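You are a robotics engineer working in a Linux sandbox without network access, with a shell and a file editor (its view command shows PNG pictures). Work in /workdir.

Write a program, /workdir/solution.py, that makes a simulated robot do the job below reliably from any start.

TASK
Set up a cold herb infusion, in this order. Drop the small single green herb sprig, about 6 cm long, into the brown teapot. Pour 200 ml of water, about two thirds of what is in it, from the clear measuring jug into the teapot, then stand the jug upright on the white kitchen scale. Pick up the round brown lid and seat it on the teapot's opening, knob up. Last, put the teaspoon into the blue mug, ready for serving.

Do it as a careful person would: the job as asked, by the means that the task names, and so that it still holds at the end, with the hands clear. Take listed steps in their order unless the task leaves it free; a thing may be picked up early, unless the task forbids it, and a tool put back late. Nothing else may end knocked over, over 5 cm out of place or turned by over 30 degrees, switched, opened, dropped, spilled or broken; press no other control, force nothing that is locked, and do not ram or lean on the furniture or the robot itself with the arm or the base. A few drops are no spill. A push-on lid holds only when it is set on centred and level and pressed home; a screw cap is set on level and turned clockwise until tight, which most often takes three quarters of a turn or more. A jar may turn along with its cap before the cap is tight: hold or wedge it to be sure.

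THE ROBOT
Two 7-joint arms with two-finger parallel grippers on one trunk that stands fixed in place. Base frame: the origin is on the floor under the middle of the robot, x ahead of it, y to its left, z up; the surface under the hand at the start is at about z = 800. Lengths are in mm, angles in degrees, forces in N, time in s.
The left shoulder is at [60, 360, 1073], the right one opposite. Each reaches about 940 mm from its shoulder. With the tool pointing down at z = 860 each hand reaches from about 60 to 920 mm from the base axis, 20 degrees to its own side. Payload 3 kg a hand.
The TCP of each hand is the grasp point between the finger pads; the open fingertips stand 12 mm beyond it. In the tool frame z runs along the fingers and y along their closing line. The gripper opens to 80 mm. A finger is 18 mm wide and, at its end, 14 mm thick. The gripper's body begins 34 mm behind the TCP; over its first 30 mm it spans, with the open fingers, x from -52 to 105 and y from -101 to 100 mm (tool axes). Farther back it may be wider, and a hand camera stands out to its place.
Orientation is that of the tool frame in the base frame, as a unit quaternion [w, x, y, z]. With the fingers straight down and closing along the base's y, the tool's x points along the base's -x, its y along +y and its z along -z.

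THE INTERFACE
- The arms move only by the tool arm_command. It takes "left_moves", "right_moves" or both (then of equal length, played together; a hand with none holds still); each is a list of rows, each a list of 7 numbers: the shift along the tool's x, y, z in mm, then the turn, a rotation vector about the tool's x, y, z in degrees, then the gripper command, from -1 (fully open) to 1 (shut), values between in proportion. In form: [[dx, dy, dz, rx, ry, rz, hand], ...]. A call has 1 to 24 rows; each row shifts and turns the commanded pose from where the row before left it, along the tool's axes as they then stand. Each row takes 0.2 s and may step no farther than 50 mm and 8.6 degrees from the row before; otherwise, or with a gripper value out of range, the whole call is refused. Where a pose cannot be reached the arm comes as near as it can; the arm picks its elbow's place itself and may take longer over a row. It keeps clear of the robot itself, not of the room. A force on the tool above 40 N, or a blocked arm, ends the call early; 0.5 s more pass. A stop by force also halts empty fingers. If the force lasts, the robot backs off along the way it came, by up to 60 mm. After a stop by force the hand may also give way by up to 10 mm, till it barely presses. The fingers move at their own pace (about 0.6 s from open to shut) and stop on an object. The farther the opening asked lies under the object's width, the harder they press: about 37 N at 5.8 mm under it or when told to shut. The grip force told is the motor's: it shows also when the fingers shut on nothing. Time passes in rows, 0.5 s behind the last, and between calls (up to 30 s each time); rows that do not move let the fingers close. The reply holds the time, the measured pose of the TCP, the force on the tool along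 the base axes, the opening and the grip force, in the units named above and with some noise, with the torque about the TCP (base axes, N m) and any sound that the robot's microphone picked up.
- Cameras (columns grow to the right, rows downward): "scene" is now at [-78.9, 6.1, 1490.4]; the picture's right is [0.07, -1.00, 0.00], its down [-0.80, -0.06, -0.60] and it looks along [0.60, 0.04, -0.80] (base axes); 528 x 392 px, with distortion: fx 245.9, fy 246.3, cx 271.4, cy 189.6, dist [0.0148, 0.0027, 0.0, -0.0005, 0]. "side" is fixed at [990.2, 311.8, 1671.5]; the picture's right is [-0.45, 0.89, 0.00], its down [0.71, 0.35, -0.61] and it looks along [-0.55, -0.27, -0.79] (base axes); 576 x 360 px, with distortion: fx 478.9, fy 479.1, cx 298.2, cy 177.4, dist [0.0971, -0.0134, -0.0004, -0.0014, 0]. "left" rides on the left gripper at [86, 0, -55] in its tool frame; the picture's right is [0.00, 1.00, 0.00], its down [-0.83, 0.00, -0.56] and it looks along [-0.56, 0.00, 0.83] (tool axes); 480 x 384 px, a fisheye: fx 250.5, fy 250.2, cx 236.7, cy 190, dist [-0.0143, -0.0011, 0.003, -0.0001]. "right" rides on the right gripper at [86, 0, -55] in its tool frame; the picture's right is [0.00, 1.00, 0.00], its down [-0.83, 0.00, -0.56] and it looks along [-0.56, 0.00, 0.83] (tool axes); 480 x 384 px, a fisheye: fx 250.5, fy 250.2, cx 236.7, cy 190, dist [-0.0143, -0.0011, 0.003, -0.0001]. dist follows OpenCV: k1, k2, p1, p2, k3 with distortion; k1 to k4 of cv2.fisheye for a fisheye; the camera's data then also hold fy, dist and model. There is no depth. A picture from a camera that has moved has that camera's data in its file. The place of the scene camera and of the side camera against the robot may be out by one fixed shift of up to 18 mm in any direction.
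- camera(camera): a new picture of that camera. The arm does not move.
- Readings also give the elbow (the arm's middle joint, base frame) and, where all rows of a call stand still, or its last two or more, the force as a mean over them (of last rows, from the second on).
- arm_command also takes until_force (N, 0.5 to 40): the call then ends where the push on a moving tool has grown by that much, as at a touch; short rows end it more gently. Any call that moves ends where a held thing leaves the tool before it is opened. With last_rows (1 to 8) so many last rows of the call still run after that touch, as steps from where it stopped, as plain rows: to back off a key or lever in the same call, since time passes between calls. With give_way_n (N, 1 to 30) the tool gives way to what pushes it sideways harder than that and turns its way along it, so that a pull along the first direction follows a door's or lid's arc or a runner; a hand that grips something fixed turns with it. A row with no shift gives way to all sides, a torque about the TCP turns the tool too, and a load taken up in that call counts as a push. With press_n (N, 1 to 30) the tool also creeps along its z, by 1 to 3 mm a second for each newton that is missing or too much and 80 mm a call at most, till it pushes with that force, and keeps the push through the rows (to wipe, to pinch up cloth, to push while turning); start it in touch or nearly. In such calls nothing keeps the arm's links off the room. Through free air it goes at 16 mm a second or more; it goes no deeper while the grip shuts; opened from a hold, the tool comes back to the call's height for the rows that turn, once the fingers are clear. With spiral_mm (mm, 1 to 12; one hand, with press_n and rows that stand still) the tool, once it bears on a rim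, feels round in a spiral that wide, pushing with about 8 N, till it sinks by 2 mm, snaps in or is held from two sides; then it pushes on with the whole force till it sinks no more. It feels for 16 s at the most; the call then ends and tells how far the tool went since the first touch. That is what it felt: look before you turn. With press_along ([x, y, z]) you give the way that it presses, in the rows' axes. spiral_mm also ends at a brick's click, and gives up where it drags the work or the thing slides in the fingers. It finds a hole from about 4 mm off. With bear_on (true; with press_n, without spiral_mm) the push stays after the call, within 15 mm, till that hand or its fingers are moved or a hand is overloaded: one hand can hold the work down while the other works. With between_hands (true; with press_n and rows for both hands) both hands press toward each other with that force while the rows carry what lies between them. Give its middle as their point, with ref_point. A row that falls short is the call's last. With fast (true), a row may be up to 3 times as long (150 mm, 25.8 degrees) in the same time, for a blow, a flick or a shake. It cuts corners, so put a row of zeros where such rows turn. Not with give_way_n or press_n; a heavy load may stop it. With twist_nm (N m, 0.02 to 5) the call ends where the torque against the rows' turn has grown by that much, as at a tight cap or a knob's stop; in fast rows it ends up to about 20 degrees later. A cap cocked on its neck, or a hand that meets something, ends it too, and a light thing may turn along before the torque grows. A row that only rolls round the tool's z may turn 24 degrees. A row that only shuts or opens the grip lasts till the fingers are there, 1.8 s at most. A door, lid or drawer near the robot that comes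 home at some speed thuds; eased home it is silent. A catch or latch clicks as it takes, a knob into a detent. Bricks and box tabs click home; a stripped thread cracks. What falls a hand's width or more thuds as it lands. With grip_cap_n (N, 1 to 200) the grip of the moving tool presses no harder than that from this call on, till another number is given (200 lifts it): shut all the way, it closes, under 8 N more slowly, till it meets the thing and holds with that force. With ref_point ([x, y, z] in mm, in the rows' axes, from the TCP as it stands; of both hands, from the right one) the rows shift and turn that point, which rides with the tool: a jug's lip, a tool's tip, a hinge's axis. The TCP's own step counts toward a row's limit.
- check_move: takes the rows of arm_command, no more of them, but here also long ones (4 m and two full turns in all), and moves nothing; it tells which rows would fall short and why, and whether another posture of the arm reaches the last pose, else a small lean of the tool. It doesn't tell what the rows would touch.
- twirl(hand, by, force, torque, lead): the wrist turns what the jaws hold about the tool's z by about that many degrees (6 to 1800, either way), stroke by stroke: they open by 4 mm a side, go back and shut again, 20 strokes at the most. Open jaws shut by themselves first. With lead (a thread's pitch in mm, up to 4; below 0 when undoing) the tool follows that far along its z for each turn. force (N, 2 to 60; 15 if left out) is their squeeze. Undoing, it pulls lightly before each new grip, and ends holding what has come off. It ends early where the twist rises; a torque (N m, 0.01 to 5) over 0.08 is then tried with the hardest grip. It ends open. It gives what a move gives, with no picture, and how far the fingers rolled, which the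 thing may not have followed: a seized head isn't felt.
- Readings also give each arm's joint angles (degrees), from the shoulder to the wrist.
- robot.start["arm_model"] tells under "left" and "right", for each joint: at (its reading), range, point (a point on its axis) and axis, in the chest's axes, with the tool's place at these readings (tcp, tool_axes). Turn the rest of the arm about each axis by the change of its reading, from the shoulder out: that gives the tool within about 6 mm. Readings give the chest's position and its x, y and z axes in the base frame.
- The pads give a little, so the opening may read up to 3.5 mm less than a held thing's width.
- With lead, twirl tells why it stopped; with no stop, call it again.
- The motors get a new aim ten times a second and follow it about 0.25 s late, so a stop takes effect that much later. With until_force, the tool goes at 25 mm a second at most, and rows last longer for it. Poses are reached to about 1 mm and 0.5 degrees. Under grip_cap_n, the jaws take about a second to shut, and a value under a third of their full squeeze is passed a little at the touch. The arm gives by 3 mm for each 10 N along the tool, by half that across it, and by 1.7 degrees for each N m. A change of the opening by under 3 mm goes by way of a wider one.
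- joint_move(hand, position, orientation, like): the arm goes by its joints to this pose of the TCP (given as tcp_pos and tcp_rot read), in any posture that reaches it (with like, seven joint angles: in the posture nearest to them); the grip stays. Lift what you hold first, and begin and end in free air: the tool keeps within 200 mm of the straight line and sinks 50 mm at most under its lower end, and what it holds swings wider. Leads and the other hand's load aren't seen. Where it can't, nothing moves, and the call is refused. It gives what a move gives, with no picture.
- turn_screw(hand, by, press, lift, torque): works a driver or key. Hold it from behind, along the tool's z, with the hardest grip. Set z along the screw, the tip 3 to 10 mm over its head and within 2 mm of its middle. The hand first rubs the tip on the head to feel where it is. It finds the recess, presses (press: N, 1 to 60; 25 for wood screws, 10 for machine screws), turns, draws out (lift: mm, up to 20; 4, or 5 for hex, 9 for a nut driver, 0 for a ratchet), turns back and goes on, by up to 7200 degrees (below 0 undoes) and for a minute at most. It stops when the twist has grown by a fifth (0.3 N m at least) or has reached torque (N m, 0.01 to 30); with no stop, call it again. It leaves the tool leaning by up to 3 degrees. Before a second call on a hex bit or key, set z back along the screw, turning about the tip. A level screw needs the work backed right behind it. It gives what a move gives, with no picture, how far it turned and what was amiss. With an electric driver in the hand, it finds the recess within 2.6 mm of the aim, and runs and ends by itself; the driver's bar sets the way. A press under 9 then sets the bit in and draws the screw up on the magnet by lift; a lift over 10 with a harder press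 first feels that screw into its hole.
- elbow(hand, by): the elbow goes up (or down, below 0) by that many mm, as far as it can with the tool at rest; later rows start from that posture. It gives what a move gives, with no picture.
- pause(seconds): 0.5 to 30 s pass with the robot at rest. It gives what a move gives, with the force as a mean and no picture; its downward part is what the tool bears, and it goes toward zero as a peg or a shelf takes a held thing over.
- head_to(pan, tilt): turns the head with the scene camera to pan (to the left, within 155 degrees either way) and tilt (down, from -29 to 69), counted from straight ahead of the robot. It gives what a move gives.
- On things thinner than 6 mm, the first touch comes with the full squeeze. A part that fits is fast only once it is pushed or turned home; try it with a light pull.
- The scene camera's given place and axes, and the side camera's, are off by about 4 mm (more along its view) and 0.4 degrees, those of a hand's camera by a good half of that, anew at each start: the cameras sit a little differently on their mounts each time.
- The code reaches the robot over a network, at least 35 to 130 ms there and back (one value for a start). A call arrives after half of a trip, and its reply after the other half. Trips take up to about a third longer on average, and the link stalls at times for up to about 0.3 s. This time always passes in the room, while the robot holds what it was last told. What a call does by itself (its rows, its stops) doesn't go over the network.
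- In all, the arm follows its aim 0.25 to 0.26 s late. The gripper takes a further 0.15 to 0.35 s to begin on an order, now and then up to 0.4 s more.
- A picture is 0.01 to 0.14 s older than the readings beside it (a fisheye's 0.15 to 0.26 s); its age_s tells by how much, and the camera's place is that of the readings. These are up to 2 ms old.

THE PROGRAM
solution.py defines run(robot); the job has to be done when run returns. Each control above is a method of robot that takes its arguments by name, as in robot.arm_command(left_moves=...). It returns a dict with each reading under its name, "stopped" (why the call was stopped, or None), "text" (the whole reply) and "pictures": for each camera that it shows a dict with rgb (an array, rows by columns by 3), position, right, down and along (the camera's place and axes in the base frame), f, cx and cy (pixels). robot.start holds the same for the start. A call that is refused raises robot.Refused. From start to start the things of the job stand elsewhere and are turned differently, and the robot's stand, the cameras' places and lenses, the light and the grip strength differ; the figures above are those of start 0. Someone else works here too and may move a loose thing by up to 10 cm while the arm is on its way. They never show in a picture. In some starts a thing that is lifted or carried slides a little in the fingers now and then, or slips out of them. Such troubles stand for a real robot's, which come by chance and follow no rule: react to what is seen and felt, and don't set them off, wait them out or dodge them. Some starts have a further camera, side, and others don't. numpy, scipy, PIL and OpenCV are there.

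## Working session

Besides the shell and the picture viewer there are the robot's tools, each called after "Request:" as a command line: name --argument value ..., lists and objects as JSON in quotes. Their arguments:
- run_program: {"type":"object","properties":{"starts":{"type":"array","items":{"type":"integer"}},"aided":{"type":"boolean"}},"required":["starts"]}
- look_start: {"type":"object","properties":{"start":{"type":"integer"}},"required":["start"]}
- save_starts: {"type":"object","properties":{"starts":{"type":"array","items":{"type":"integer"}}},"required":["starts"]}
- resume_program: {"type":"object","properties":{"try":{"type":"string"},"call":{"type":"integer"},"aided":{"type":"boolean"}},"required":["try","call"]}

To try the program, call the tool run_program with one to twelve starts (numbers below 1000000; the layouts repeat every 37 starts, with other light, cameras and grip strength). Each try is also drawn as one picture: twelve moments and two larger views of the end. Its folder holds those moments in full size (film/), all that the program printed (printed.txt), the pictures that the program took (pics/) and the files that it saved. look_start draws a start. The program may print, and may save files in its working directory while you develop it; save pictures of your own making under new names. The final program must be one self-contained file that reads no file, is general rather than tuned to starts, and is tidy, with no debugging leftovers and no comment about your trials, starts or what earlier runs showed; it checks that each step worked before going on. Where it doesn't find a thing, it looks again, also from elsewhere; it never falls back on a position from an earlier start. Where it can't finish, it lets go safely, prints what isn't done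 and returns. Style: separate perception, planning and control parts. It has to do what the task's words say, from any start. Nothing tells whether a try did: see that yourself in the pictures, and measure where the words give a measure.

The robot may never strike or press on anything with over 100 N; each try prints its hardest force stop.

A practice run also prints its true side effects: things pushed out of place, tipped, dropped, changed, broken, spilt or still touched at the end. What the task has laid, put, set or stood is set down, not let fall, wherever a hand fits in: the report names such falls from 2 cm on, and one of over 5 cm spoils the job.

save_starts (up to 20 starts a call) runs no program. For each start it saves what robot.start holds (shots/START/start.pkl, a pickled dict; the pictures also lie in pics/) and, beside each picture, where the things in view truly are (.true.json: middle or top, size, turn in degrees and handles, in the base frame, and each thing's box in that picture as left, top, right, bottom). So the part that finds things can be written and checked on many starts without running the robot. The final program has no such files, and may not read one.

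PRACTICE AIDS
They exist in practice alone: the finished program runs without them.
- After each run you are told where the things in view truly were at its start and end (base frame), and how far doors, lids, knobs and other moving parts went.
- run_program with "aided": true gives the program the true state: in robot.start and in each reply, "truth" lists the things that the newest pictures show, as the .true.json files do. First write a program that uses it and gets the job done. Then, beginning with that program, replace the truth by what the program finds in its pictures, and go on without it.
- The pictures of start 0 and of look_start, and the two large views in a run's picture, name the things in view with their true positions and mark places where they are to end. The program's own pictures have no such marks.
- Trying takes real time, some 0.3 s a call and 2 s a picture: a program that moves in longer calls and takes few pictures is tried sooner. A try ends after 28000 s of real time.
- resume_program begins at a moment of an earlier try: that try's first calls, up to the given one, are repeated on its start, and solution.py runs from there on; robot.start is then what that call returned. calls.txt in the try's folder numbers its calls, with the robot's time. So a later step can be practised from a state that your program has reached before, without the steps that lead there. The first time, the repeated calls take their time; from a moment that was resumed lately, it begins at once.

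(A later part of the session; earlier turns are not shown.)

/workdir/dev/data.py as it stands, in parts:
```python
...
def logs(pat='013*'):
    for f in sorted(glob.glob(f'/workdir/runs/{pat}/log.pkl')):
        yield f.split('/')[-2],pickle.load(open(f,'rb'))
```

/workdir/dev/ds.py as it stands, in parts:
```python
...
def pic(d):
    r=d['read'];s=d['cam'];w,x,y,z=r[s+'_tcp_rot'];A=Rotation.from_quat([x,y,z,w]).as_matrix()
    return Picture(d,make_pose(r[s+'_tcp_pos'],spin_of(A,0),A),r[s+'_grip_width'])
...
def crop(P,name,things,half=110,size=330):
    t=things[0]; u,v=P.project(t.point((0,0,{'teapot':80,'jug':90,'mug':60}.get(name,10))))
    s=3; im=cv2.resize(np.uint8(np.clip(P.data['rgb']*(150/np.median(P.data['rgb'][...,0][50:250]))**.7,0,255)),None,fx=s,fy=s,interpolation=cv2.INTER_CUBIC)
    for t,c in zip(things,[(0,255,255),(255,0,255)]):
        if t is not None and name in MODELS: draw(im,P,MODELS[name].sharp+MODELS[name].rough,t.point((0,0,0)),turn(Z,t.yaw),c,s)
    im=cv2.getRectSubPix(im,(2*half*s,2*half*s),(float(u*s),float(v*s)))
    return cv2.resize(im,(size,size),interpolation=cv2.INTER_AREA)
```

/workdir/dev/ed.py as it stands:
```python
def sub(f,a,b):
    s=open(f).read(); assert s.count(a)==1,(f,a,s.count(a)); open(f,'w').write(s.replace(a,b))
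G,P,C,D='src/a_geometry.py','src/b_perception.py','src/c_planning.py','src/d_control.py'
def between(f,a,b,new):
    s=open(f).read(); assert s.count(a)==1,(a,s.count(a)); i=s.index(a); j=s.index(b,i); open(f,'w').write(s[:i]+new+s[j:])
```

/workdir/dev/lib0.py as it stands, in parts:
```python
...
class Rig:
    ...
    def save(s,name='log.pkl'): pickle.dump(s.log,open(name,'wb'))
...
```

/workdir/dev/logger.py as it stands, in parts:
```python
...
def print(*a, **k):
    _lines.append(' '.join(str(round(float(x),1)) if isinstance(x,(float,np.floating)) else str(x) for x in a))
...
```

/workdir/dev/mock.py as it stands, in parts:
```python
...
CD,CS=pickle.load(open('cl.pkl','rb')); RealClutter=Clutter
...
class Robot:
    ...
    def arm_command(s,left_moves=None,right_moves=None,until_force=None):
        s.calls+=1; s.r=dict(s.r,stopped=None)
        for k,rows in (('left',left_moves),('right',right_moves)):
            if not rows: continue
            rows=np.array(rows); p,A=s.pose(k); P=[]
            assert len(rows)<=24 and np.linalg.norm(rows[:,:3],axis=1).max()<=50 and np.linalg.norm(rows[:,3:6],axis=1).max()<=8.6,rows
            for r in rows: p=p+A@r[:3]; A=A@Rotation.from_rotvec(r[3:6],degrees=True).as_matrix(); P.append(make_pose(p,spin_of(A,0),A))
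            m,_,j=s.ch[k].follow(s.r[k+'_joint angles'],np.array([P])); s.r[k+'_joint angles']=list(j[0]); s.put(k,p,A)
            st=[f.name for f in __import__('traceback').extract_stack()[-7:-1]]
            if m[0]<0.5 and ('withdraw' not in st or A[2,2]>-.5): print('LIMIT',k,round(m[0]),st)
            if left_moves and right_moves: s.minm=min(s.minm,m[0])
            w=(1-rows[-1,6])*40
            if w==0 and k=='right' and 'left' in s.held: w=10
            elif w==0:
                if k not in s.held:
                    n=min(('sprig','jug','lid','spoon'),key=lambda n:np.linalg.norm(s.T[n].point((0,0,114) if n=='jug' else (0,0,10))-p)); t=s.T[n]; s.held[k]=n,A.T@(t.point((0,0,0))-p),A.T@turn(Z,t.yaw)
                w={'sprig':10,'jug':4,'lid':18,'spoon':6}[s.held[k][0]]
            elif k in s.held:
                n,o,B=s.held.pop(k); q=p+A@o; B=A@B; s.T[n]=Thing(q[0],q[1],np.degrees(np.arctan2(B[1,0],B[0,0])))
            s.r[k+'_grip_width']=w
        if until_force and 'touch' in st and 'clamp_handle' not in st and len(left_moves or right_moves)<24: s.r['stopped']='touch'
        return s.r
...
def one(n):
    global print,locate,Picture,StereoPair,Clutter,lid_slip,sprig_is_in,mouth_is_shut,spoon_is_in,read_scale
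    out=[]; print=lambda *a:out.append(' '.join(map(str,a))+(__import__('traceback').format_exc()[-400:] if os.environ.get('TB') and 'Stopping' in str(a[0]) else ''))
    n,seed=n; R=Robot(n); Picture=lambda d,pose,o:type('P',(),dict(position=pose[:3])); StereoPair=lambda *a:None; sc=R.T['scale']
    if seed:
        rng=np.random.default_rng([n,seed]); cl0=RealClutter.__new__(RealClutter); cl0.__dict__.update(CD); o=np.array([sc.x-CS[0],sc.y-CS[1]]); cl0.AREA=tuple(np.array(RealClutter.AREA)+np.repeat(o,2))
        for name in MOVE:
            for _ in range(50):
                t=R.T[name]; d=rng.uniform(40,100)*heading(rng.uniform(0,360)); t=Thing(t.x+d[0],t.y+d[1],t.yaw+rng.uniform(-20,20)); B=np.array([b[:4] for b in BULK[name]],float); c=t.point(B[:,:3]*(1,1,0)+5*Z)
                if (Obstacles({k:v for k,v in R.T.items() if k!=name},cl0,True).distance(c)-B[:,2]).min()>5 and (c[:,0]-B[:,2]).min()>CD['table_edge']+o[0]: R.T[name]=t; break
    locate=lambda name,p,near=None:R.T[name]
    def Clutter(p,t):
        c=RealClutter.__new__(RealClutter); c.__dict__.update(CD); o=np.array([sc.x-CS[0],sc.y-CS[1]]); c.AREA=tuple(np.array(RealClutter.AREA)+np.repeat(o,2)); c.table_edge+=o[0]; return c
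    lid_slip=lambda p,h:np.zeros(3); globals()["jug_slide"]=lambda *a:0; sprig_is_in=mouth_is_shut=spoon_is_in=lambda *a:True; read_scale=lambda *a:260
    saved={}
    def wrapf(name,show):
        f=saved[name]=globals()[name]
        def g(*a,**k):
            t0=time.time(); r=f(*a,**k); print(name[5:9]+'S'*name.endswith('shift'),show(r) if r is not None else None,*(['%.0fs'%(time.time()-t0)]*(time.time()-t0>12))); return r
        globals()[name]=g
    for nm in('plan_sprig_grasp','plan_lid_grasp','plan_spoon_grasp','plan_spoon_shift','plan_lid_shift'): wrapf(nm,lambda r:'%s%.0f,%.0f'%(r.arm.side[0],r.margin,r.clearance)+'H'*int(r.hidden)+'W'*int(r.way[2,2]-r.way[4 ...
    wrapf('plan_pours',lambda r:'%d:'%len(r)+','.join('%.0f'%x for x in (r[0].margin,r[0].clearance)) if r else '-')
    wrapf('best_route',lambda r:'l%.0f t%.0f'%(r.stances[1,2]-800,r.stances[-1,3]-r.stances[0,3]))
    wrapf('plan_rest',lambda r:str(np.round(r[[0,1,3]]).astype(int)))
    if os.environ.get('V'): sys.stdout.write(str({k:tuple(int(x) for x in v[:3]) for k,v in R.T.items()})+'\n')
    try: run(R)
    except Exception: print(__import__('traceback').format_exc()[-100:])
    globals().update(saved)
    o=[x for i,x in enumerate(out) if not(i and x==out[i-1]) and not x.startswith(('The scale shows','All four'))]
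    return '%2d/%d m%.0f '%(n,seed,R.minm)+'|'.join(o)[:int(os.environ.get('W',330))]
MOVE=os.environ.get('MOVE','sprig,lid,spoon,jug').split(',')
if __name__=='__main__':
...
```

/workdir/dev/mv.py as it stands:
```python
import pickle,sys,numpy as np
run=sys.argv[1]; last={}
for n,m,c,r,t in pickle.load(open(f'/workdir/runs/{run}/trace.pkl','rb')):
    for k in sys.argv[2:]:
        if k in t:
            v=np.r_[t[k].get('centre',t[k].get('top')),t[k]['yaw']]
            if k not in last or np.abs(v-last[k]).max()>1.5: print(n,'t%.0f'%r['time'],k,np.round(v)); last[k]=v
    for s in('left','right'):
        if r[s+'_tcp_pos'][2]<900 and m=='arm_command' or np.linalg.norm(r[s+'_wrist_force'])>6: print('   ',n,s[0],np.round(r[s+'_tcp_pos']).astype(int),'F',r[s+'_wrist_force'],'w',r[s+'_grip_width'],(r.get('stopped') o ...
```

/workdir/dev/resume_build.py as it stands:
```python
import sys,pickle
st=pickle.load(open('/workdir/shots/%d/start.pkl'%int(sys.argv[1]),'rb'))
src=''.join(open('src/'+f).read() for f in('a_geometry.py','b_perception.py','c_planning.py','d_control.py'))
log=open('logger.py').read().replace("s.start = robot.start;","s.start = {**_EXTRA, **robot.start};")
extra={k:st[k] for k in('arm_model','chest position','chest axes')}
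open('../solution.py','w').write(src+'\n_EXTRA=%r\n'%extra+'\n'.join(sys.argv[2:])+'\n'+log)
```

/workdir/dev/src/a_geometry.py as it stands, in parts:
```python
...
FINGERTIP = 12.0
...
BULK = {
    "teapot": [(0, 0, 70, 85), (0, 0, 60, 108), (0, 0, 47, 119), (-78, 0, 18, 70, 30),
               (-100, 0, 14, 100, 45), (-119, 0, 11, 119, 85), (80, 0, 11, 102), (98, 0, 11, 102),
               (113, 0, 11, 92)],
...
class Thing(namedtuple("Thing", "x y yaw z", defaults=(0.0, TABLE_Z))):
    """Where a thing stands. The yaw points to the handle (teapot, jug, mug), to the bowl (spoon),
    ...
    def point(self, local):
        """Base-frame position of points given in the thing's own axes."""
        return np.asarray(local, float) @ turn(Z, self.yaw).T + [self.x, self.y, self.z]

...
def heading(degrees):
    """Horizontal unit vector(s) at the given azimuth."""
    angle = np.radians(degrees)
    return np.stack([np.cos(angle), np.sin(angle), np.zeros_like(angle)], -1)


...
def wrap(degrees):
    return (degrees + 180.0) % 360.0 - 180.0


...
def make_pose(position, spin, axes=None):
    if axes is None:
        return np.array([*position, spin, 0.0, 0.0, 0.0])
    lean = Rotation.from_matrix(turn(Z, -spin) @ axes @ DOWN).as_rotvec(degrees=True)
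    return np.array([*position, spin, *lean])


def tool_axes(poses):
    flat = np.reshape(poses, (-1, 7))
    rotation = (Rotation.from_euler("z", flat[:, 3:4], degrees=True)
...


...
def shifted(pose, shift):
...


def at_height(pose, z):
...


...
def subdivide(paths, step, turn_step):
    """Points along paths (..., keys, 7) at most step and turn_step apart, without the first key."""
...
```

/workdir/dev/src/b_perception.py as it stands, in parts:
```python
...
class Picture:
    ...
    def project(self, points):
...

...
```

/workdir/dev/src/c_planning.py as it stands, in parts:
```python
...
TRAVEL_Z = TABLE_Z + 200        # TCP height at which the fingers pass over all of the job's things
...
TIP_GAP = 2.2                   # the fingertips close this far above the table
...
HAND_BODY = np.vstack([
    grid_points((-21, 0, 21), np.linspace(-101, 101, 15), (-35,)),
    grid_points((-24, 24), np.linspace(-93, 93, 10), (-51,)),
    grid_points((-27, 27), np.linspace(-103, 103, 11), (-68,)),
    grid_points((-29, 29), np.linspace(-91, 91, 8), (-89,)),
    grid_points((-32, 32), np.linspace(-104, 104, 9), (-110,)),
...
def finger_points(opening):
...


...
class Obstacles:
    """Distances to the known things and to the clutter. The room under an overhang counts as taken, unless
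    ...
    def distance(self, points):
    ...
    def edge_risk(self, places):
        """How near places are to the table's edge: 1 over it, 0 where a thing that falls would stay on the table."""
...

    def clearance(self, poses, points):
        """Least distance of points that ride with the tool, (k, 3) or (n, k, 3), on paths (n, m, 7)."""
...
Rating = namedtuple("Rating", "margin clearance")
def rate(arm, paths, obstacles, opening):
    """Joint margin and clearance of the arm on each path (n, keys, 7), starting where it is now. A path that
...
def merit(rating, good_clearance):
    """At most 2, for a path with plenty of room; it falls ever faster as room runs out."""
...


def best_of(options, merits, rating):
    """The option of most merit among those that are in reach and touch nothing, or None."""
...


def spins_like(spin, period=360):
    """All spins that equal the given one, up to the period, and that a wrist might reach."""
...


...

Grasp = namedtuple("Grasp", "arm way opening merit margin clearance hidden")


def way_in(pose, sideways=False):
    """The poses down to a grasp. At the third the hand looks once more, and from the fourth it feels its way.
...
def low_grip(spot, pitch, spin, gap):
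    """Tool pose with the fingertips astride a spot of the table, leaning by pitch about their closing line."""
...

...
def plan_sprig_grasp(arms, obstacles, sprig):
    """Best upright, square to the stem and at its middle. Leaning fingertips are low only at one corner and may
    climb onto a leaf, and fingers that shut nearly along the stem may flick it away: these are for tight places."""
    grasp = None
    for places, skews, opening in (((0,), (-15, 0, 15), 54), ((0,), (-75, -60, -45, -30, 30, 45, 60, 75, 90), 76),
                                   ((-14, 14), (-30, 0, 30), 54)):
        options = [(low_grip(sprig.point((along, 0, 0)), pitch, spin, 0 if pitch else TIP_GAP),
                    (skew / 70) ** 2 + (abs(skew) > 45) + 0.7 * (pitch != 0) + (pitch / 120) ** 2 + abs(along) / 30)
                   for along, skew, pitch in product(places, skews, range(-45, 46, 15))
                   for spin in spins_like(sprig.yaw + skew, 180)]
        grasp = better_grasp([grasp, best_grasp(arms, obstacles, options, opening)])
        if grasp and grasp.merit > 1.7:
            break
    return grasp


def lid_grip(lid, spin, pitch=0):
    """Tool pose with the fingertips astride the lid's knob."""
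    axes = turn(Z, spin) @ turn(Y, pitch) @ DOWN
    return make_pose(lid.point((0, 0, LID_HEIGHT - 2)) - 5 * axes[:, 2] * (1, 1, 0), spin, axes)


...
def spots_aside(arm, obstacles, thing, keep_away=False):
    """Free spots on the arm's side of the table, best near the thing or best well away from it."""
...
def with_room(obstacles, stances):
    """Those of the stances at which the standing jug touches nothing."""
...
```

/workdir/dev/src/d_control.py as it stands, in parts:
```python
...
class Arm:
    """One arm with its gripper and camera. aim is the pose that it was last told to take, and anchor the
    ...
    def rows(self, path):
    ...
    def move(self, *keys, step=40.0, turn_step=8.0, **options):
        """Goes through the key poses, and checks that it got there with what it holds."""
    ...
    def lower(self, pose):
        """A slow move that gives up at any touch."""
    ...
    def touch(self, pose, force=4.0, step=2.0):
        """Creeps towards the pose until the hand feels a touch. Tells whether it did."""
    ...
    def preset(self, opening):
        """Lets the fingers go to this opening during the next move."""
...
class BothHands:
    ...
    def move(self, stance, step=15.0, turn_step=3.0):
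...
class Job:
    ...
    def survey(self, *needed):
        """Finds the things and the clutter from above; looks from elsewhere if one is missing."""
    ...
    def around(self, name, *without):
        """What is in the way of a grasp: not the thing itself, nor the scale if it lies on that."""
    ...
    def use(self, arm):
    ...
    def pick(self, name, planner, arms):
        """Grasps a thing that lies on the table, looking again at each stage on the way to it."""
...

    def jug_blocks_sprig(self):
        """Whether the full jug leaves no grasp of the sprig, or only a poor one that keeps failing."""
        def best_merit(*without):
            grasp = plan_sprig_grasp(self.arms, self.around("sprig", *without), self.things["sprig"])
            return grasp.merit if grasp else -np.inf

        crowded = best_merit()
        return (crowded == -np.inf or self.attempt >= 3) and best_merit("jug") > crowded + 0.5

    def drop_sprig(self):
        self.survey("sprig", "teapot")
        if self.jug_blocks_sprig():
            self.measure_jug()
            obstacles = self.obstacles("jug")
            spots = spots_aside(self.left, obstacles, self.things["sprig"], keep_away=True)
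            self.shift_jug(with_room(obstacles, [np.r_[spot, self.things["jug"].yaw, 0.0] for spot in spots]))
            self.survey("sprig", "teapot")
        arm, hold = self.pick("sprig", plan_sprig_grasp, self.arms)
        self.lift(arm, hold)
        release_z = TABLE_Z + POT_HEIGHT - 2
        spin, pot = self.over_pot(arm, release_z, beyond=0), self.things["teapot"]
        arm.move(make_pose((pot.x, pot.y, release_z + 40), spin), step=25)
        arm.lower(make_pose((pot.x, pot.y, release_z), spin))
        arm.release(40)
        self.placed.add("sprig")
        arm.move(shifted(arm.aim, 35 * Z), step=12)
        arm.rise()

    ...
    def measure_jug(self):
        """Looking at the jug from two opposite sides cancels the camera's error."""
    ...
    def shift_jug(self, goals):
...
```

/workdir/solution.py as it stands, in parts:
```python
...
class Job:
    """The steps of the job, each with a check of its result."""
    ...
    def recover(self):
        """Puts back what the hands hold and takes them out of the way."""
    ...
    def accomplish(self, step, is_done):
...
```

```bash
cd /workdir/dev; cat > /tmp/e.py <<'EOF'
exec(open('ed.py').read())
sub(C,'''def lid_grip(lid, spin, pitch=0):''','''def best_stroke(obstacles, sprig, azimuth):
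    """How far to draw the sprig towards the azimuth, and how good its place then is (0 to 1) for an upright grasp."""
    lengths = np.arange(0, 161, 10)
    spots = sprig.point((0, 0, 0)) + lengths[:, None] * heading(azimuth)
    gaps = obstacles.distance(spots + 5 * Z)
    passable = (gaps > min(gaps[0] - 1, 30)) & (spots[:, 0] > min(obstacles.clutter.table_edge + 50, sprig.x - 1))
    hand = np.vstack([HAND_BODY, finger_points(SPRIG_OPENING)])
    room = np.max([obstacles.clearance(np.array([[make_pose(spot + FINGERTIP * Z, azimuth + spin)] for spot in spots]), hand)
                   for spin in (-120, -90, -60, 60, 90, 120)], axis=0)
    worth = np.minimum(room / 25, 1) * (1 - 0.4 * obstacles.edge_risk(spots) - lengths / 1000)
    worth *= np.logical_and.accumulate(passable) & (lengths >= 30)
    return lengths[np.argmax(worth)], worth.max()


def plan_sprig_rake(arms, obstacles, sprig):
    """A way that sets the fingertips down behind the sprig and draws it over the table into the open."""
    ways, bonuses = [], []
    for azimuth in range(0, 360, 15):
        length, worth = best_stroke(obstacles, sprig, azimuth)
        lengthwise = abs(heading(azimuth) @ heading(sprig.yaw))
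        for behind, (facing, pitch) in product((26, 18, 10), RAKE_SLANTS if worth > 0.3 else ()):
            reach = behind + 16 * lengthwise
            for spin in spins_like(azimuth + facing):
                start = low_grip(sprig.point((0, 0, 0)) - reach * heading(azimuth), pitch, spin, 0.5 if pitch else TIP_GAP)
                end = shifted(start, (length + behind - 10) * heading(azimuth))
                ways.append([*way_in(start), (start + end) / 2, end, at_height(end, TRAVEL_Z)])
                bonuses.append(worth + behind / 40 - 0.3 * lengthwise)
    if not ways:
        return None
    rating = Rating(*np.hstack([rate(arm, ways, obstacles, RAKE_OPENING) for arm in arms]))
    return best_of([Rake(arm, way) for arm in arms for way in ways], merit(rating, 16) + bonuses * len(arms), rating)


def lid_grip(lid, spin, pitch=0):''')
sub(C,'''Grasp = namedtuple("Grasp", "arm way opening merit margin clearance hidden")
''','''SPRIG_OPENING, RAKE_OPENING = 54.0, 12.0
RAKE_SLANTS = ((0, 0), (0, 15), (0, 30), (0, 45), (180, 0), (180, -15), (180, -25))     # spin from the stroke, pitch

Grasp = namedtuple("Grasp", "arm way opening merit margin clearance hidden")
Rake = namedtuple("Rake", "arm way")
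''')
sub(C,'''    for places, skews, opening in (((0,), (-15, 0, 15), 54), ((0,), (-75, -60, -45, -30, 30, 45, 60, 75, 90), 76),
                                   ((-14, 14), (-30, 0, 30), 54)):''','''    for places, skews, opening in (((0,), (-15, 0, 15), SPRIG_OPENING),
                                   ((0,), (-75, -60, -45, -30, 30, 45, 60, 75, 90), 76),
                                   ((-14, 14), (-30, 0, 30), SPRIG_OPENING)):''')
between(D,"    def jug_blocks_sprig(self):",'''        arm, hold = self.pick("sprig"''','''    def sprig_merit(self, *without):
        grasp = plan_sprig_grasp(self.arms, self.around("sprig", *without), self.things["sprig"])
        return grasp.merit if grasp else -np.inf

    def rake_sprig(self, rake):
        arm, (high, above, _, near, start, _, end, up) = self.use(rake.arm), rake.way
        arm.preset(RAKE_OPENING)
        arm.move(high, above)
        arm.lower(near)
        arm.touch(start, force=3, step=1)
        # Fingertips that have come down on a leaf press on it lightly, so that it follows them.
        arm.touch(at_height(end, max(end[2], arm.aim[2] - 3)), force=10, step=4)
        arm.move(at_height(arm.aim, up[2]), step=15)

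    def make_room_for_sprig(self):
        """If the sprig has only poor grasps, draws it into the open or takes the jug away. Tells whether it did."""
        crowded = self.sprig_merit()
        if crowded > FAIR_GRASP:
            return False
        rake = plan_sprig_rake(self.arms, self.around("sprig"), self.things["sprig"])
        if rake:
            self.rake_sprig(rake)
        elif self.sprig_merit("jug") > crowded + 0.5:
            self.measure_jug()
            obstacles = self.obstacles("jug")
            spots = spots_aside(self.left, obstacles, self.things["sprig"], keep_away=True)
            self.shift_jug(with_room(obstacles, [np.r_[spot, self.things["jug"].yaw, 0.0] for spot in spots]))
        else:
            return False
        return True

    def drop_sprig(self):
        for changes_left in (2, 1, 0):
            self.survey("sprig", "teapot")
            if not (changes_left and self.make_room_for_sprig()):
                break
''')
sub(C,'''SPRIG_OPENING, RAKE_OPENING = 54.0, 12.0
''','''SPRIG_OPENING, RAKE_OPENING = 54.0, 12.0
FAIR_GRASP = 0.4        # a grasp of the sprig with less merit is apt to miss
''')
EOF
python3 /tmp/e.py
sed -i "s/    wrapf('plan_rest',/    wrapf('plan_sprig_rake',lambda r:'RAKE %s %s'%(r.arm.side[0],np.round(r.way[6]-r.way[4])[:2]))\n    wrapf('plan_rest',/" mock.py
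python3 - <<'EOF'
s=open('/workdir/dev/mock.py').read()
s=s.replace("            w=(1-rows[-1,6])*40\n","""            w=(1-rows[-1,6])*40
            if 'rake_sprig' in st and until_force==10:
                d=P[-1][:3]-P[0][:3]; a=np.degrees(np.arctan2(d[1],d[0]))
                if len(P)>1: q=p+8*A[:,2]+15*heading(a); s.T['sprig']=Thing(q[0],q[1],a+90)
""")
open('/workdir/dev/mock.py','w').write(s)
EOF
echo "_wrap('plan_sprig_rake', lambda r, a: '%s %s -> %s' % (r.arm.side, np.round(r.way[4]), np.round(r.way[6][:2])))" >> logger.py
cat > q6.py <<'EOF'
import sys
src=open('mock.py').read().split("MOVE=os.environ")[0]; exec(src)
R=Robot(int(sys.argv[1])); sc=R.T['scale']; cl=RealClutter.__new__(RealClutter); cl.__dict__.update(CD); o=np.array([sc.x-CS[0],sc.y-CS[1]]); cl.AREA=tuple(np.array(RealClutter.AREA)+np.repeat(o,2)); cl.table_edge+=o[0]
arms=[Arm(R,k) for k in('left','right')]
for a in arms: a.aim=a.home; a.reading=dict(a.reading); a.reading[a.side+'_joint angles']=a.home_joints
pot=R.T['teapot']; print({k:tuple(int(x) for x in v[:3]) for k,v in R.T.items()},cl.table_edge)
O=Obstacles({k:v for k,v in R.T.items() if k!='sprig'},cl)
def f(a):
    az,d,sk=a; q=pot.point((0,0,0))+d*heading(az); t=Thing(q[0],q[1],az+sk); t0=time.time()
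    g=plan_sprig_grasp(arms,O,t); s='%.1f'%g.merit if g else 'None'
    if not g or g.merit<FAIR_GRASP:
        t0=time.time(); r=plan_sprig_rake(arms,O,t)
        if r: d=r.way[6]-r.way[4]; s+=' R%+.0f,%.0f p%.0f'%(wrap(np.degrees(np.arctan2(d[1],d[0]))-az),np.hypot(*d[:2]),r.way[4][5])
        else: s+=' --'
        s+=' %.0fs'%(time.time()-t0)
    return '%-26s'%s
with mp.Pool(2) as p:
    for az in map(int,sys.argv[2:]): print(az,''.join(p.map(f,[(az,d,90) for d in (75,88,100,120,145)])),flush=True)
EOF
time python3 q6.py 21 147 180 235; python3 q6.py 1 135 180 225 270
```

```text
{'teapot': (555, -8, -78), 'jug': (377, 226, 7), 'lid': (374, -83, 53), 'mug': (564, -298, 90), 'scale': (460, 400, 0), 'sprig': (388, 62, 74), 'spoon': (387, -189, -169)} 325.15078757497355
147 -3.5 -- 1s                -2.5 -- 1s                -1.7 -- 1s                0.2 R+33,86 p45 2s        0.5                       
180 -3.4 -- 1s                -2.9 -- 1s                -2.2 R-15,80 p45 1s       -0.3 R-45,40 p45 2s       0.3 R-45,50 p30 1s        
235 -3.4 -- 1s                -2.0 -- 1s                -1.7 -- 1s                -0.3 -- 1s                0.4 R-40,50 p-15 1s       
{'teapot': (649, 0, 0), 'jug': (639, 169, 180), 'lid': (414, -7, 2), 'mug': (526, -293, 53), 'scale': (510, 400, 0), 'sprig': (450, 165, 50), 'spoon': (434, -205, -84)} 375.15078757497355
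135 None -- 1s                None -- 1s                None -- 1s                None -- 1s                -1.7 -- 1s                
180 None -- 2s                None -- 2s                None -- 1s                None -- 2s                -1.6 -- 1s                
225 -3.4 -- 1s                -2.0 -- 1s                -1.3 -- 2s                0.2 R-15,60 p45 2s        0.7                       
270 -3.4 -- 2s                -2.0 -- 2s                -1.6 R+15,90 p45 2s       0.2 R-45,40 p45 2s        0.4 R-15,66 p-15 2s       
real	0m31.118s
user	0m51.907s
sys	0m1.304s
```

```bash
cd /workdir/dev; cat ds.py | head -30; cat > q7.py <<'EOF'
exec(open('ds.py').read())
from PIL import Image
out=[]
for pat in('044_start21','043_start4','043_start34'):
    run_,L=next(logs(pat))
    c=[]
    for d in L:
        t=d['truth'].get('teapot')
        if not t: continue
        p=np.array(t['centre'][:2])+3.5*heading(t['yaw'])[:2]; pot=Thing(*p,t['yaw']); v=np.array(d['position'])-pot.point((0,0,30))
        if v@np.array(d['along'])/np.linalg.norm(v)<-0.72: c.append((np.degrees(np.arctan2(v[2],np.hypot(*v[:2]))),d['call'],d,pot))
    c.sort(key=lambda x:x[0]); out+=c[:2]; del L
ims=[]
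for el,n,d,pot in out:
    P=pic(d); u=P.project(pot.point((0,0,50))); k=4; im=cv2.resize(d['rgb'],None,fx=k,fy=k,interpolation=cv2.INTER_CUBIC)
    for r,z,col in((52,14,(255,0,0)),(62,28,(0,255,0)),(70,60,(0,255,255))):
        for q in P.project(pot.point(r*heading(np.arange(0,360,8))+z*Z)): cv2.circle(im,tuple(np.int32((q+.5)*k)),1,col,-1)
    ims.append(np.array(Image.fromarray(im).crop((int(u[0]*k-280),int(u[1]*k-280),int(u[0]*k+280),int(u[1]*k+280))).resize((400,400)))); print(round(el),n)
Image.fromarray(np.vstack([np.hstack(ims[:3]),np.hstack(ims[3:])])).save('v.png')
EOF
python3 q7.py
```

```text
import pickle,glob,numpy as np,cv2,time
exec(open('src/a_geometry.py').read()); exec(open('src/c_planning.py').read()); exec(open('src/b_perception.py').read())
from data import logs
from sheet import sheet
def pic(d):
    r=d['read'];s=d['cam'];w,x,y,z=r[s+'_tcp_rot'];A=Rotation.from_quat([x,y,z,w]).as_matrix()
    return Picture(d,make_pose(r[s+'_tcp_pos'],spin_of(A,0),A),r[s+'_grip_width'])
def true(d):
    T=d['truth']
    def th(n,off=0,dy=0,key='centre'):
        x=T[n];p=np.array(x[key][:2])+off*heading(x['yaw']+dy)[:2];return Thing(p[0],p[1],x['yaw']+dy)
    return dict(teapot=th('teapot',3.5),jug=th('jug',-14.5),lid=th('lid'),mug=th('mug',-19),scale=th('scale',-18,90,'top'),sprig=th('sprig'),spoon=th('spoon'))
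def dots(im,P,pts,col,s=1):
    for u,v in P.project(pts).reshape(-1,2)*s+(s-1)/2:
        if 0<=u<im.shape[1]-1 and 0<=v<im.shape[0]-1: im[int(round(v)),int(round(u))]=col
def draw(im,P,outlines,place,axes,col,s=1):
    for m,pts,tan,rad in outlines:
        c=pts@axes.T+place; t=tan@axes.T; sight=c-P.position; D=np.linalg.norm(sight,axis=1,keepdims=True)
        o=np.cross(sight,t); o/=np.linalg.norm(o,axis=1,keepdims=True)
        e=rad[:,None]/np.sqrt(np.maximum(1-(rad[:,None]/D)**2,.3))
        for u,v in P.project(c+e*o)*s+(s-1)/2:
            if 0<=u<im.shape[1] and 0<=v<im.shape[0]: cv2.circle(im,(int(round(u)),int(round(v))),1 if s>1 else 0,col,-1)
def crop(P,name,things,half=110,size=330):
    t=things[0]; u,v=P.project(t.point((0,0,{'teapot':80,'jug':90,'mug':60}.get(name,10))))
    s=3; im=cv2.resize(np.uint8(np.clip(P.data['rgb']*(150/np.median(P.data['rgb'][...,0][50:250]))**.7,0,255)),None,fx=s,fy=s,interpolation=cv2.INTER_CUBIC)
    for t,c in zip(things,[(0,255,255),(255,0,255)]):
        if t is not None and name in MODELS: draw(im,P,MODELS[name].sharp+MODELS[name].rough,t.point((0,0,0)),turn(Z,t.yaw),c,s)
    im=cv2.getRectSubPix(im,(2*half*s,2*half*s),(float(u*s),float(v*s)))
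    return cv2.resize(im,(size,size),interpolation=cv2.INTER_AREA)
34 202
41 368
20 83
38 274
18 432
19 425
```

View /workdir/dev/v.png

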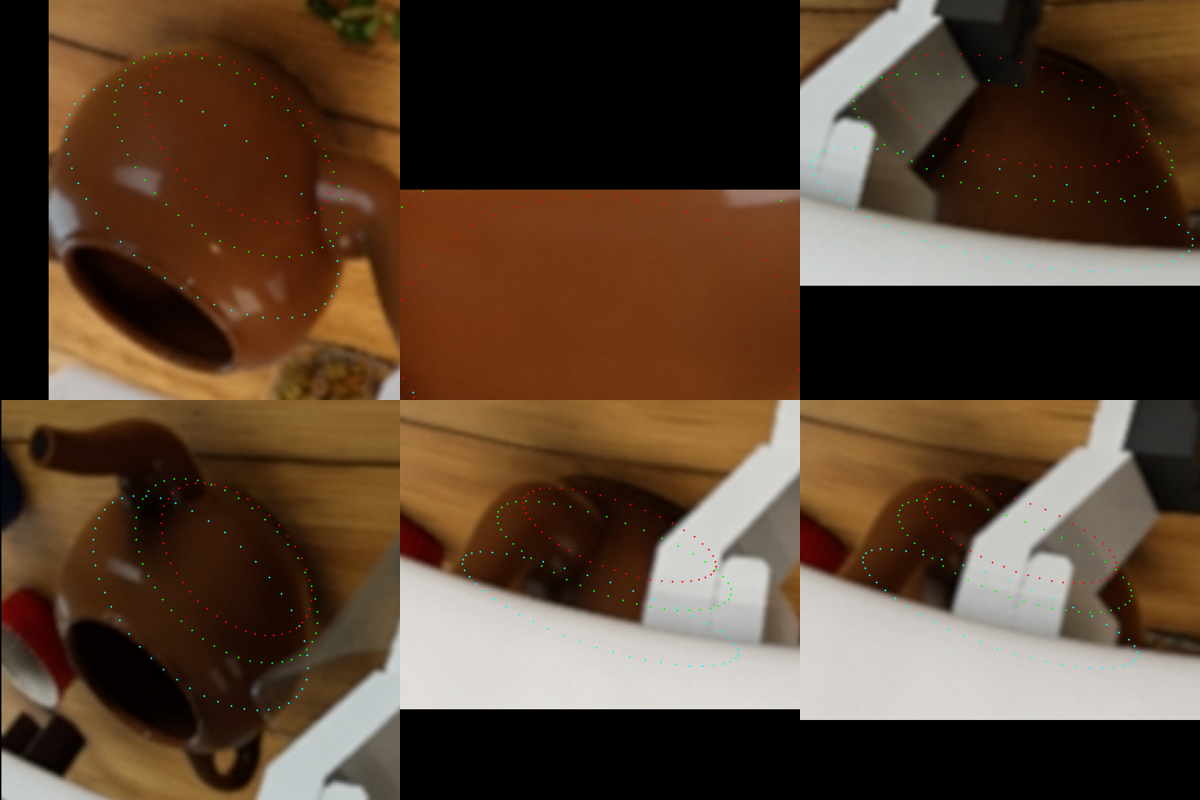

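```bash
cd /workdir/dev; cat > q8.py <<'EOF'
exec(open('q6.py').read().split('def f(a)')[0])
az,d=map(int,sys.argv[2:4]); q=pot.point((0,0,0))+d*heading(az); t=Thing(q[0],q[1],az+90)
H=np.vstack([HAND_BODY,finger_points(12)])
for a in range(az//15*15-75,az+76,15):
    l,w=best_stroke(O,t,a); s=''
    for b in(18,10,3):
      for fa,p in((0,45),(180,-25)):
        st=low_grip(t.point((0,0,0))-b*heading(a),p,a+fa,.5); D=O.distance(H@tool_axes(st).T+st[:3]); s+=' %4.0f%-14s'%(D.min(),str(H[D.argmin()].astype(int).tolist()).replace(' ',''))
    print(a,l,'%.2f'%w,s)
EOF
python3 q8.py 21 147 97; python3 q8.py 1 180 120
```

```text
{'teapot': (555, -8, -78), 'jug': (377, 226, 7), 'lid': (374, -83, 53), 'mug': (564, -298, 90), 'scale': (460, 400, 0), 'sprig': (388, 62, 74), 'spoon': (387, -189, -169)} 325.15078757497355
60 0 -0.00   -53[21,-101,-35]   -53[0,101,-35]     -49[21,-101,-35]   -52[-21,101,-35]   -42[21,-101,-35]   -52[-21,101,-35] 
75 140 0.29   -32[21,-86,-35]    -48[-21,86,-35]    -30[21,-101,-35]   -40[-21,86,-35]    -27[21,-86,-35]    -33[-21,86,-35]  
90 0 -0.00   -19[21,-86,-35]    -29[-21,72,-35]    -11[21,-86,-35]    -28[-21,86,-35]    -10[-21,-57,-35]   -21[-21,86,-35]  
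105 60 0.22   -12[-21,-72,-35]   -16[-21,57,-35]    -15[21,-72,-35]    -14[0,72,-35]      -18[-33,33,-190]    -8[0,72,-35]    
120 40 0.08   -12[-48,0,-215]    -10[-21,72,-35]    -17[-48,0,-190]    -14[-21,72,-35]    -24[-48,0,-190]     -9[-21,72,-35]  
135 90 0.08    -5[21,-72,-35]    -10[-24,72,-51]    -10[-33,-33,-190]  -12[-21,72,-35]    -15[-33,-33,-190]   -8[-27,82,-68]  
150 90 0.56     1[9,20,12]        -7[-21,86,-35]      9[9,20,12]        -6[-52,0,-46]      12[-32,-104,-110]   -0[-52,0,-46]   
165 90 0.67    -4[9,20,12]        -9[-52,-18,-46]     4[9,20,12]        -6[-52,-18,-46]    -0[-32,-104,-110]   -4[-52,-18,-46] 
180 80 0.69    -7[9,20,12]        -8[-52,-18,-46]     0[9,20,12]        -6[-52,-18,-46]     7[9,20,12]        -6[-52,-18,-46] 
195 80 0.69    -8[21,72,-35]     -24[-21,-72,-35]    -1[9,20,12]       -16[-21,-72,-35]     4[9,20,12]        -9[-21,-72,-35] 
210 60 0.22   -28[21,86,-35]     -35[-21,-86,-35]   -20[21,86,-35]     -29[-21,-101,-35]  -13[21,86,-35]     -29[-21,-86,-35] 
{'teapot': (649, 0, 0), 'jug': (639, 169, 180), 'lid': (414, -7, 2), 'mug': (526, -293, 53), 'scale': (510, 400, 0), 'sprig': (450, 165, 50), 'spoon': (434, -205, -84)} 375.15078757497355
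105 160 0.31   -30[21,-101,-35]   -41[-21,101,-35]   -30[21,-101,-35]   -35[-21,101,-35]   -24[21,-101,-35]   -29[-21,86,-35]  
120 130 0.67   -12[21,-101,-35]   -29[-21,101,-35]   -10[-9,-20,12]     -21[-21,101,-35]   -11[9,-20,12]      -14[-21,101,-35] 
135 140 0.60    -9[21,0,-35]      -10[-24,10,-51]     -6[9,-20,12]      -11[-21,14,-35]     -8[9,-20,12]       -8[-9,20,12]    
150 120 0.42    -9[21,0,-35]      -11[-24,10,-51]     -5[21,0,-35]       -9[-27,0,-68]      -3[9,-20,12]       -8[-21,0,-35]   
165 90 0.11    -9[21,0,-35]      -10[0,0,-35]        -4[21,0,-35]      -10[-27,0,-68]      -1[-52,18,-46]     -8[-21,0,-35]   
180 0 -0.00   -10[21,0,-35]      -13[-21,0,-35]      -4[21,0,-35]      -10[-27,0,-68]       1[-52,0,-46]      -8[-21,0,-35]   
195 0 0.00    -9[21,0,-35]      -10[0,0,-35]        -4[21,0,-35]      -10[-27,0,-68]      -1[-52,-18,-46]    -8[-21,0,-35]   
210 120 0.24    -9[21,0,-35]      -11[-24,-10,-51]    -5[21,0,-35]       -9[-27,0,-68]      -3[9,20,12]        -8[-21,0,-35]   
225 140 0.60    -9[21,0,-35]      -10[-24,-10,-51]    -6[9,20,12]       -11[-21,-14,-35]    -8[9,20,12]        -8[-9,-20,12]   
240 120 0.52   -12[21,101,-35]    -29[-21,-101,-35]  -10[-9,20,12]      -21[-21,-101,-35]  -11[9,20,12]       -14[-21,-101,-35]
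255 140 0.68   -30[21,101,-35]    -41[-21,-101,-35]  -30[21,101,-35]    -35[-21,-101,-35]  -24[21,101,-35]    -29[-21,-101,-35]
```

```bash
cd /workdir/dev; cat > /tmp/e.py <<'EOF'
exec(open('ed.py').read())
between(C,"def best_stroke(","def lid_grip(",'''def room_for_sprig(obstacles, spots, yaw):
    """The clearance of an upright hand that takes the sprig at each spot, about square to its stem."""
    poses = np.array([[make_pose(spot + FINGERTIP * Z, yaw + skew)]
                      for spot in spots for skew in (-30, 0, 30, 150, 180, 210)])
    return obstacles.clearance(poses, np.vstack([HAND_BODY, finger_points(SPRIG_OPENING)])).reshape(-1, 6).max(1)


def useful_strokes(obstacles, sprig, azimuth):
    """The best stroke and the best short one that draw the sprig towards the azimuth, each as its length and
    the room that it gains. The sprig ends square to the stroke."""
    lengths = np.arange(0, 161, 10)
    spots = sprig.point((0, 0, 0)) + lengths[:, None] * heading(azimuth)
    gaps = obstacles.distance(spots + 5 * Z)
    passable = (gaps > min(gaps[0] - 1, 30)) & (spots[:, 0] > min(obstacles.clutter.table_edge + 50, sprig.x - 1))
    gains = np.minimum(room_for_sprig(obstacles, spots, azimuth + 90), 25) - room_for_sprig(obstacles, spots[:1], sprig.yaw)
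    gains = (gains - 10 * obstacles.edge_risk(spots) - lengths / 40) * np.logical_and.accumulate(passable)
    return {(lengths[k], gains[k]) for k in (3 + np.argmax(gains[3:]), 3 + np.argmax(gains[3:6])) if gains[k] > 10}


def plan_sprig_rake(arms, obstacles, sprig):
    """A way that sets the fingertips down behind the sprig, or on it, and draws it over the table into the open."""
    obstacles = Obstacles(obstacles.things, obstacles.clutter, reach_under=True)
    ways, bonuses = [], []
    for azimuth in range(0, 360, 15):
        along = heading(azimuth)
        lengthwise = abs(along @ heading(sprig.yaw))
        for (length, gain), behind, (facing, pitch) in product(useful_strokes(obstacles, sprig, azimuth),
                                                               (24, 14, 4), RAKE_SLANTS):
            spot = sprig.point((0, 0, 0)) - behind * (1 + 0.7 * lengthwise) * along
            for spin in spins_like(azimuth + facing):
                start = low_grip(spot, pitch, spin, 0.5 if pitch else TIP_GAP)
                near = shifted(start, 30 * Z + abs(pitch) / 3 * along)
                end = shifted(start, (length + behind - 10) * along)
                ways.append([*way_in(shifted(near, abs(pitch) * along))[::2], near, start, end, at_height(end, TRAVEL_Z)])
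                bonuses.append(gain / 60 + behind / 40 - 0.3 * lengthwise)
    if not ways:
        return None
    rating = Rating(*np.hstack([rate(arm, subdivide(np.array(ways), 25, 20), obstacles, RAKE_OPENING) for arm in arms]))
    return best_of([Rake(arm, way) for arm in arms for way in ways], merit(rating, 16) + bonuses * len(arms), rating)


''')
sub(D,'''        arm, (high, above, _, near, start, _, end, up) = self.use(rake.arm), rake.way
        arm.preset(RAKE_OPENING)
        arm.move(high, above)
        arm.lower(near)
''','''        arm, (high, above, outside, near, start, end, up) = self.use(rake.arm), rake.way
        arm.preset(RAKE_OPENING)
        arm.move(high, above)
        arm.lower(outside)
        arm.lower(near)
''')
sub(C,"ways.append([*way_in(shifted(near, abs(pitch) * along))[::2], near, start, end, at_height(end, TRAVEL_Z)])",
"outside = shifted(near, abs(pitch) * along)\n                ways.append([*way_in(outside)[:2], outside, near, start, end, at_height(end, TRAVEL_Z)])")
sub(G,'''    "teapot": [(0, 0, 70, 85), (0, 0, 60, 108), (0, 0, 47, 119), (-78, 0, 18, 70, 30),
''','''    "teapot": [(0, 0, 70, 85, 22), (0, 0, 60, 108), (0, 0, 47, 119), (-78, 0, 18, 70, 30),
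''')
EOF
python3 /tmp/e.py; sed -i 's/way\[6\]/way[5]/g' q6.py mock.py logger.py; time python3 q6.py 21 147 180 235; python3 q6.py 1 135 180 225 270
```

```text
{'teapot': (555, -8, -78), 'jug': (377, 226, 7), 'lid': (374, -83, 53), 'mug': (564, -298, 90), 'scale': (460, 400, 0), 'sprig': (388, 62, 74), 'spoon': (387, -189, -169)} 325.15078757497355
147 -3.5 -- 6s                -2.5 R+33,84 p45 6s       -1.1 R+33,74 p45 5s       0.2 R+48,54 p30 6s        0.5                       
180 -3.4 -- 5s                -2.9 -- 5s                -2.2 R-45,54 p45 6s       -0.3 R-45,34 p30 5s       0.3 R-45,54 p30 3s        
235 -3.4 -- 5s                -2.0 R-25,44 p45 5s       -1.7 -- 4s                -0.3 R-40,24 p30 4s       0.4 R-40,54 p-15 2s       
{'teapot': (649, 0, 0), 'jug': (639, 169, 180), 'lid': (414, -7, 2), 'mug': (526, -293, 53), 'scale': (510, 400, 0), 'sprig': (450, 165, 50), 'spoon': (434, -205, -84)} 375.15078757497355
135 None -- 5s                None -- 4s                None -- 3s                None -- 4s                -1.7 -- 3s                
180 None -- 6s                None -- 5s                -1.9 -- 6s                None -- 6s                -1.6 -- 3s                
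225 -3.4 -- 6s                -2.0 R+15,44 p45 5s       -1.3 R-15,84 p45 6s       0.2 R+15,34 p-25 6s       0.7                       
270 -3.4 -- 5s                -2.0 R+15,44 p45 5s       -1.6 R+30,24 p45 5s       0.2 R-45,34 p30 5s        0.4 R+45,24 p15 4s        
real	0m55.391s
user	1m39.749s
sys	0m0.864s
```

```bash
cd /workdir/dev; cat > only_sprig.py <<'EOF'
def run(robot):
    job=Job(robot)
    try: job.accomplish(job.drop_sprig,job.sprig_is_done); print('DONE')
    except Exception as e: print('FAILED',repr(e),__import__('traceback').format_exc()[-300:] if not isinstance(e,GiveUp) else '')
    job.recover()
ATTEMPTS=2
EOF
python3 resume_build.py 21 "$(cat only_sprig.py)"; python3 -m py_compile ../solution.py
```

```text
(no output)
```

Request:
resume_program --try "044_start21" --call 40 --aided true

```text
start 21: the program ran to its end; ended at 405 s after 184 calls; force stops 0; side effects: none; picture: runs/045_start21/film.png
truly, at the start (base frame, mm): marjoram sprig middle [388.0, 62.0, 806.0], turned 74.0 degrees; teapot middle [555.0, -5.0, 859.0], turned -78.0 degrees; measuring jug middle [392.0, 228.0, 872.0], turned 7.0 degrees; kitchen scale pan top [478.0, 400.0, 818.0], turned -90.0 degrees; teapot lid middle [374.0, -83.0, 820.0], turned 53.0 degrees; teaspoon middle [387.0, -189.0, 807.0], turned -169.0 degrees; mug middle [564.0, -279.0, 847.0], turned 90.0 degrees; lemon sign middle [744.0, 260.0, 928.0], turned -84.0 degrees; rose sign middle [783.0, 172.0, 929.0], turned -90.0 degrees; rose jar clasp middle [704.0, 162.0, 910.0], turned to 9.0 degrees (shut 184.0, open 9.0); bottle cap middle [703.0, 349.0, 913.0], turned 162.0 degrees; bottle cap middle [658.0, 405.0, 913.0], turned 3.0 degrees; dropper cap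 middle [745.0, 348.0, 875.0], turned 160.0 degrees; lemon jar middle [741.0, 265.0, 876.0], turned -90.0 degrees; chamomile jar clasp middle [871.0, 88.0, 994.0], turned to 9.0 degrees (shut 184.0, open 9.0); bottle cap middle [697.0, 391.0, 894.0], turned 108.0 degrees
truly, at the end (base frame, mm): marjoram sprig middle [551.0, -12.0, 814.0], turned 24.0 degrees; teapot middle [555.0, -5.0, 859.0], turned -78.0 degrees; measuring jug middle [392.0, 228.0, 872.0], turned 7.0 degrees; kitchen scale pan top [478.0, 400.0, 818.0], turned -90.0 degrees; teapot lid middle [374.0, -83.0, 820.0], turned 53.0 degrees; teaspoon middle [387.0, -189.0, 807.0], turned -169.0 degrees; mug middle [564.0, -279.0, 847.0], turned 90.0 degrees; bottle cap middle [658.0, 405.0, 913.0], turned 3.0 degrees; dropper cap middle [655.0, 447.0, 875.0], turned -117.0 degrees; dropper cap middle [683.0, 472.0, 875.0], turned -134.0 degrees; bottle cap middle [703.0, 349.0, 913.0], turned 162.0 degrees; dropper cap middle [695.0, 430.0, 875.0], turned 73.0 degrees; bottle cap middle [697.0, 391.0, 894.0], turned 108.0 degrees; oil bottle middle [732.0, 447.0, 904.0], turned -161.0 degrees; oil bottle middle [658.0, 405.0, 863.0], turned 3.0 degrees; flour scoop middle [510.0, -455.0, 821.0], turned 174.0 degrees
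truly, parts that move: rose jar clasp turns from 184 (shut) to 9 (open) degrees: 9 at the start, 9 to 9 on the way, 9 at the end; chamomile jar clasp turns from 184 (shut) to 9 (open) degrees: 9 at the start, 9 to 9 on the way, 9 at the end; kitchen scale tare button slides from 0 (shut) to 2 (open) mm: -0 at the start, -0 to -0 on the way, -0 at the end; rose jar lid turns from 0 (shut) to 221 (open) degrees: 221 at the start, 221 to 221 on the way, 221 at the end; bottle drawer slides from 0 (shut) to 310 (open) mm: 0 at the start, 0 to 0 on the way, 0 at the end; bottle stopper turns from 0 (shut) to 115 (open) degrees: 0 at the start, 0 to 0 on the way, 0 at the end; wire lever turns from 34 (shut) to 0 (open) degrees: 0 at the start, 0 to 0 on the way, 0 at the end
Setback: the fingers missed the sprig: they shut to 0.0 mm. | DONE
```

```bash
cd /workdir/dev; uniq -c ../runs/045_start21/out.txt | cut -c5-150; python3 mv.py 045_start21 sprig teapot
```

```text
  1 # best_grasp None
  1 # best_grasp left [ 467.   48.  815. -175.   -0.   45.   -0.] m-2.82 c3
  1 # best_grasp None
  1 # plan_sprig_rake left [ 472.   49.  815. -165.    0.   45.   -0.] -> [430.  37.]
  1 # touch rake_sprig True 8.7
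  1 # touch rake_sprig False 0.0
  1 # best_grasp None
  1 # best_grasp left [ 432.   35.  815. -144.    0.   45.   -0.] m0.13 c11
  1 # best_grasp None
  1 # plan_sprig_rake right [439.  38. 814.   0.   0. -15.   0.] -> [405.  38.]
  1 # touch rake_sprig True 8.8
  1 # touch rake_sprig False 0.0
  1 # best_grasp None
  1 # best_grasp right [435.  38. 814.  22.  -0. -15.   0.] m-0.79 c15
  2 # best_grasp None
  1 # best_grasp right [434.  37. 815.  34.  -0. -30.  -0.] m-0.32 c8
  1 # best_grasp None
  2 # touch pick False 0.0
  1 Setback: the fingers missed the sprig: they shut to 0.0 mm.
  1 # best_grasp left [ 451.   48.  815. -155.   -0.   45.   -0.] m-0.62 c2
  1 # best_grasp left [ 452.   49.  815. -170.    0.   30.    0.] m-0.57 c3
  1 # best_grasp left [ 442.   40.  815. -170.    0.   30.    0.] m-0.84 c5
  1 # plan_sprig_rake None
  1 # best_grasp left [ 451.   48.  815. -155.   -0.   45.   -0.] m-0.62 c2
  1 # best_grasp left [452.  50. 815.  -5.   0. -30.   0.] m-0.27 c10
  1 # best_grasp left [ 442.   40.  815. -170.    0.   30.    0.] m-0.84 c5
  1 # best_grasp left [ 451.   48.  815. -155.   -0.   45.   -0.] m-0.62 c2
  1 # best_grasp left [ 452.   49.  815. -170.    0.   30.    0.] m-0.57 c3
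  1 # best_grasp left [ 442.   40.  815. -170.    0.   30.    0.] m-0.84 c5
  1 # best_grasp left [ 456.   51.  815. -160.    0.   30.    0.] m-0.30 c4
  1 # best_grasp left [ 455.   52.  815. -175.    0.   45.   -0.] m-0.71 c2
  1 # best_grasp left [ 445.   44.  815. -175.    0.   30.   -0.] m-0.89 c4
  1 # touch pick False 0.0
  1 # touch pick True 0.4
  1 # grasp sprig 27.4 43.4
  1 DONE
0 t65 sprig [474.  48. 806.  77.]
0 t65 teapot [555.  -5. 859. -78.]
    32 l [414  34 861] F [0.3, -0.8, 1.1] w 12.4 
    33 l [414  35 846] F [0.6, 0.0, 0.8] w 12.4 
    34 l [458  46 845] F [-1.3, 0.4, 0.3] w 12.4 
    35 l [468  47 826] F [-1.0, -0.1, -0.3] w 12.4 
    36 l [469  48 824] F [-0.6, 0.6, 0.6] w 12.4 stopped in row 5 (le
37 t135 sprig [438.  38. 806.  77.]
    37 l [430  37 823] F [2.8, 0.5, 8.8] w 12.3 
    70 r [419  38 863] F [-0.9, 0.7, -0.5] w 11.6 
    71 r [419  38 843] F [-0.3, 0.0, 0.1] w 11.6 
    72 r [435  38 844] F [0.7, -0.2, 0.5] w 11.6 
    73 r [437  39 823] F [0.2, 0.1, 1.1] w 11.6 stopped in row 23 (r
    74 r [406  39 821] F [0.2, -0.1, 0.3] w 11.6 
    110 r [434  38 874] F [0.2, -0.1, 0.6] w 76.1 
    113 r [434  37 834] F [0.1, 0.5, -0.1] w 76.1 
    114 r [433  37 820] F [-0.1, -0.2, -0.2] w 76.1 
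    115 r [433  37 816] F [0.3, -0.1, -1.0] w 76.1 
116 t284 sprig [457.  52. 806.  32.]
    116 r [434  37 818] F [-1.0, -0.3, 6.0] w 0.0 
    117 r [433  36 818] F [1.1, -0.7, -1.0] w 76.1 
    161 l [455  51 876] F [0.6, -1.1, 0.3] w 53.8 
    164 l [458  52 834] F [0.2, 0.4, -0.9] w 53.8 
    165 l [459  52 818] F [0.4, -0.3, 0.3] w 53.8 
    166 l [459  52 815] F [0.7, 0.9, 0.4] w 53.8 stopped in row 8 (le
    167 l [459  52 815] F [0.2, 0.6, -0.2] w 53.8 
168 t380 sprig [457.  51. 806.  28.]
    168 l [459  52 816] F [0.1, 0.0, 0.7] w 27.4 
169 t382 sprig [456.  51. 864.  28.]
    169 l [458  52 874] F [0.1, -0.4, -0.3] w 27.4 
170 t385 sprig [ 457.   51. 1016.   28.]
171 t387 sprig [ 548.   -6. 1007.   25.]
174 t390 sprig [555. -11. 949.  24.]
175 t392 sprig [555. -10. 910.  24.]
176 t393 sprig [551. -12. 814.  24.]
```

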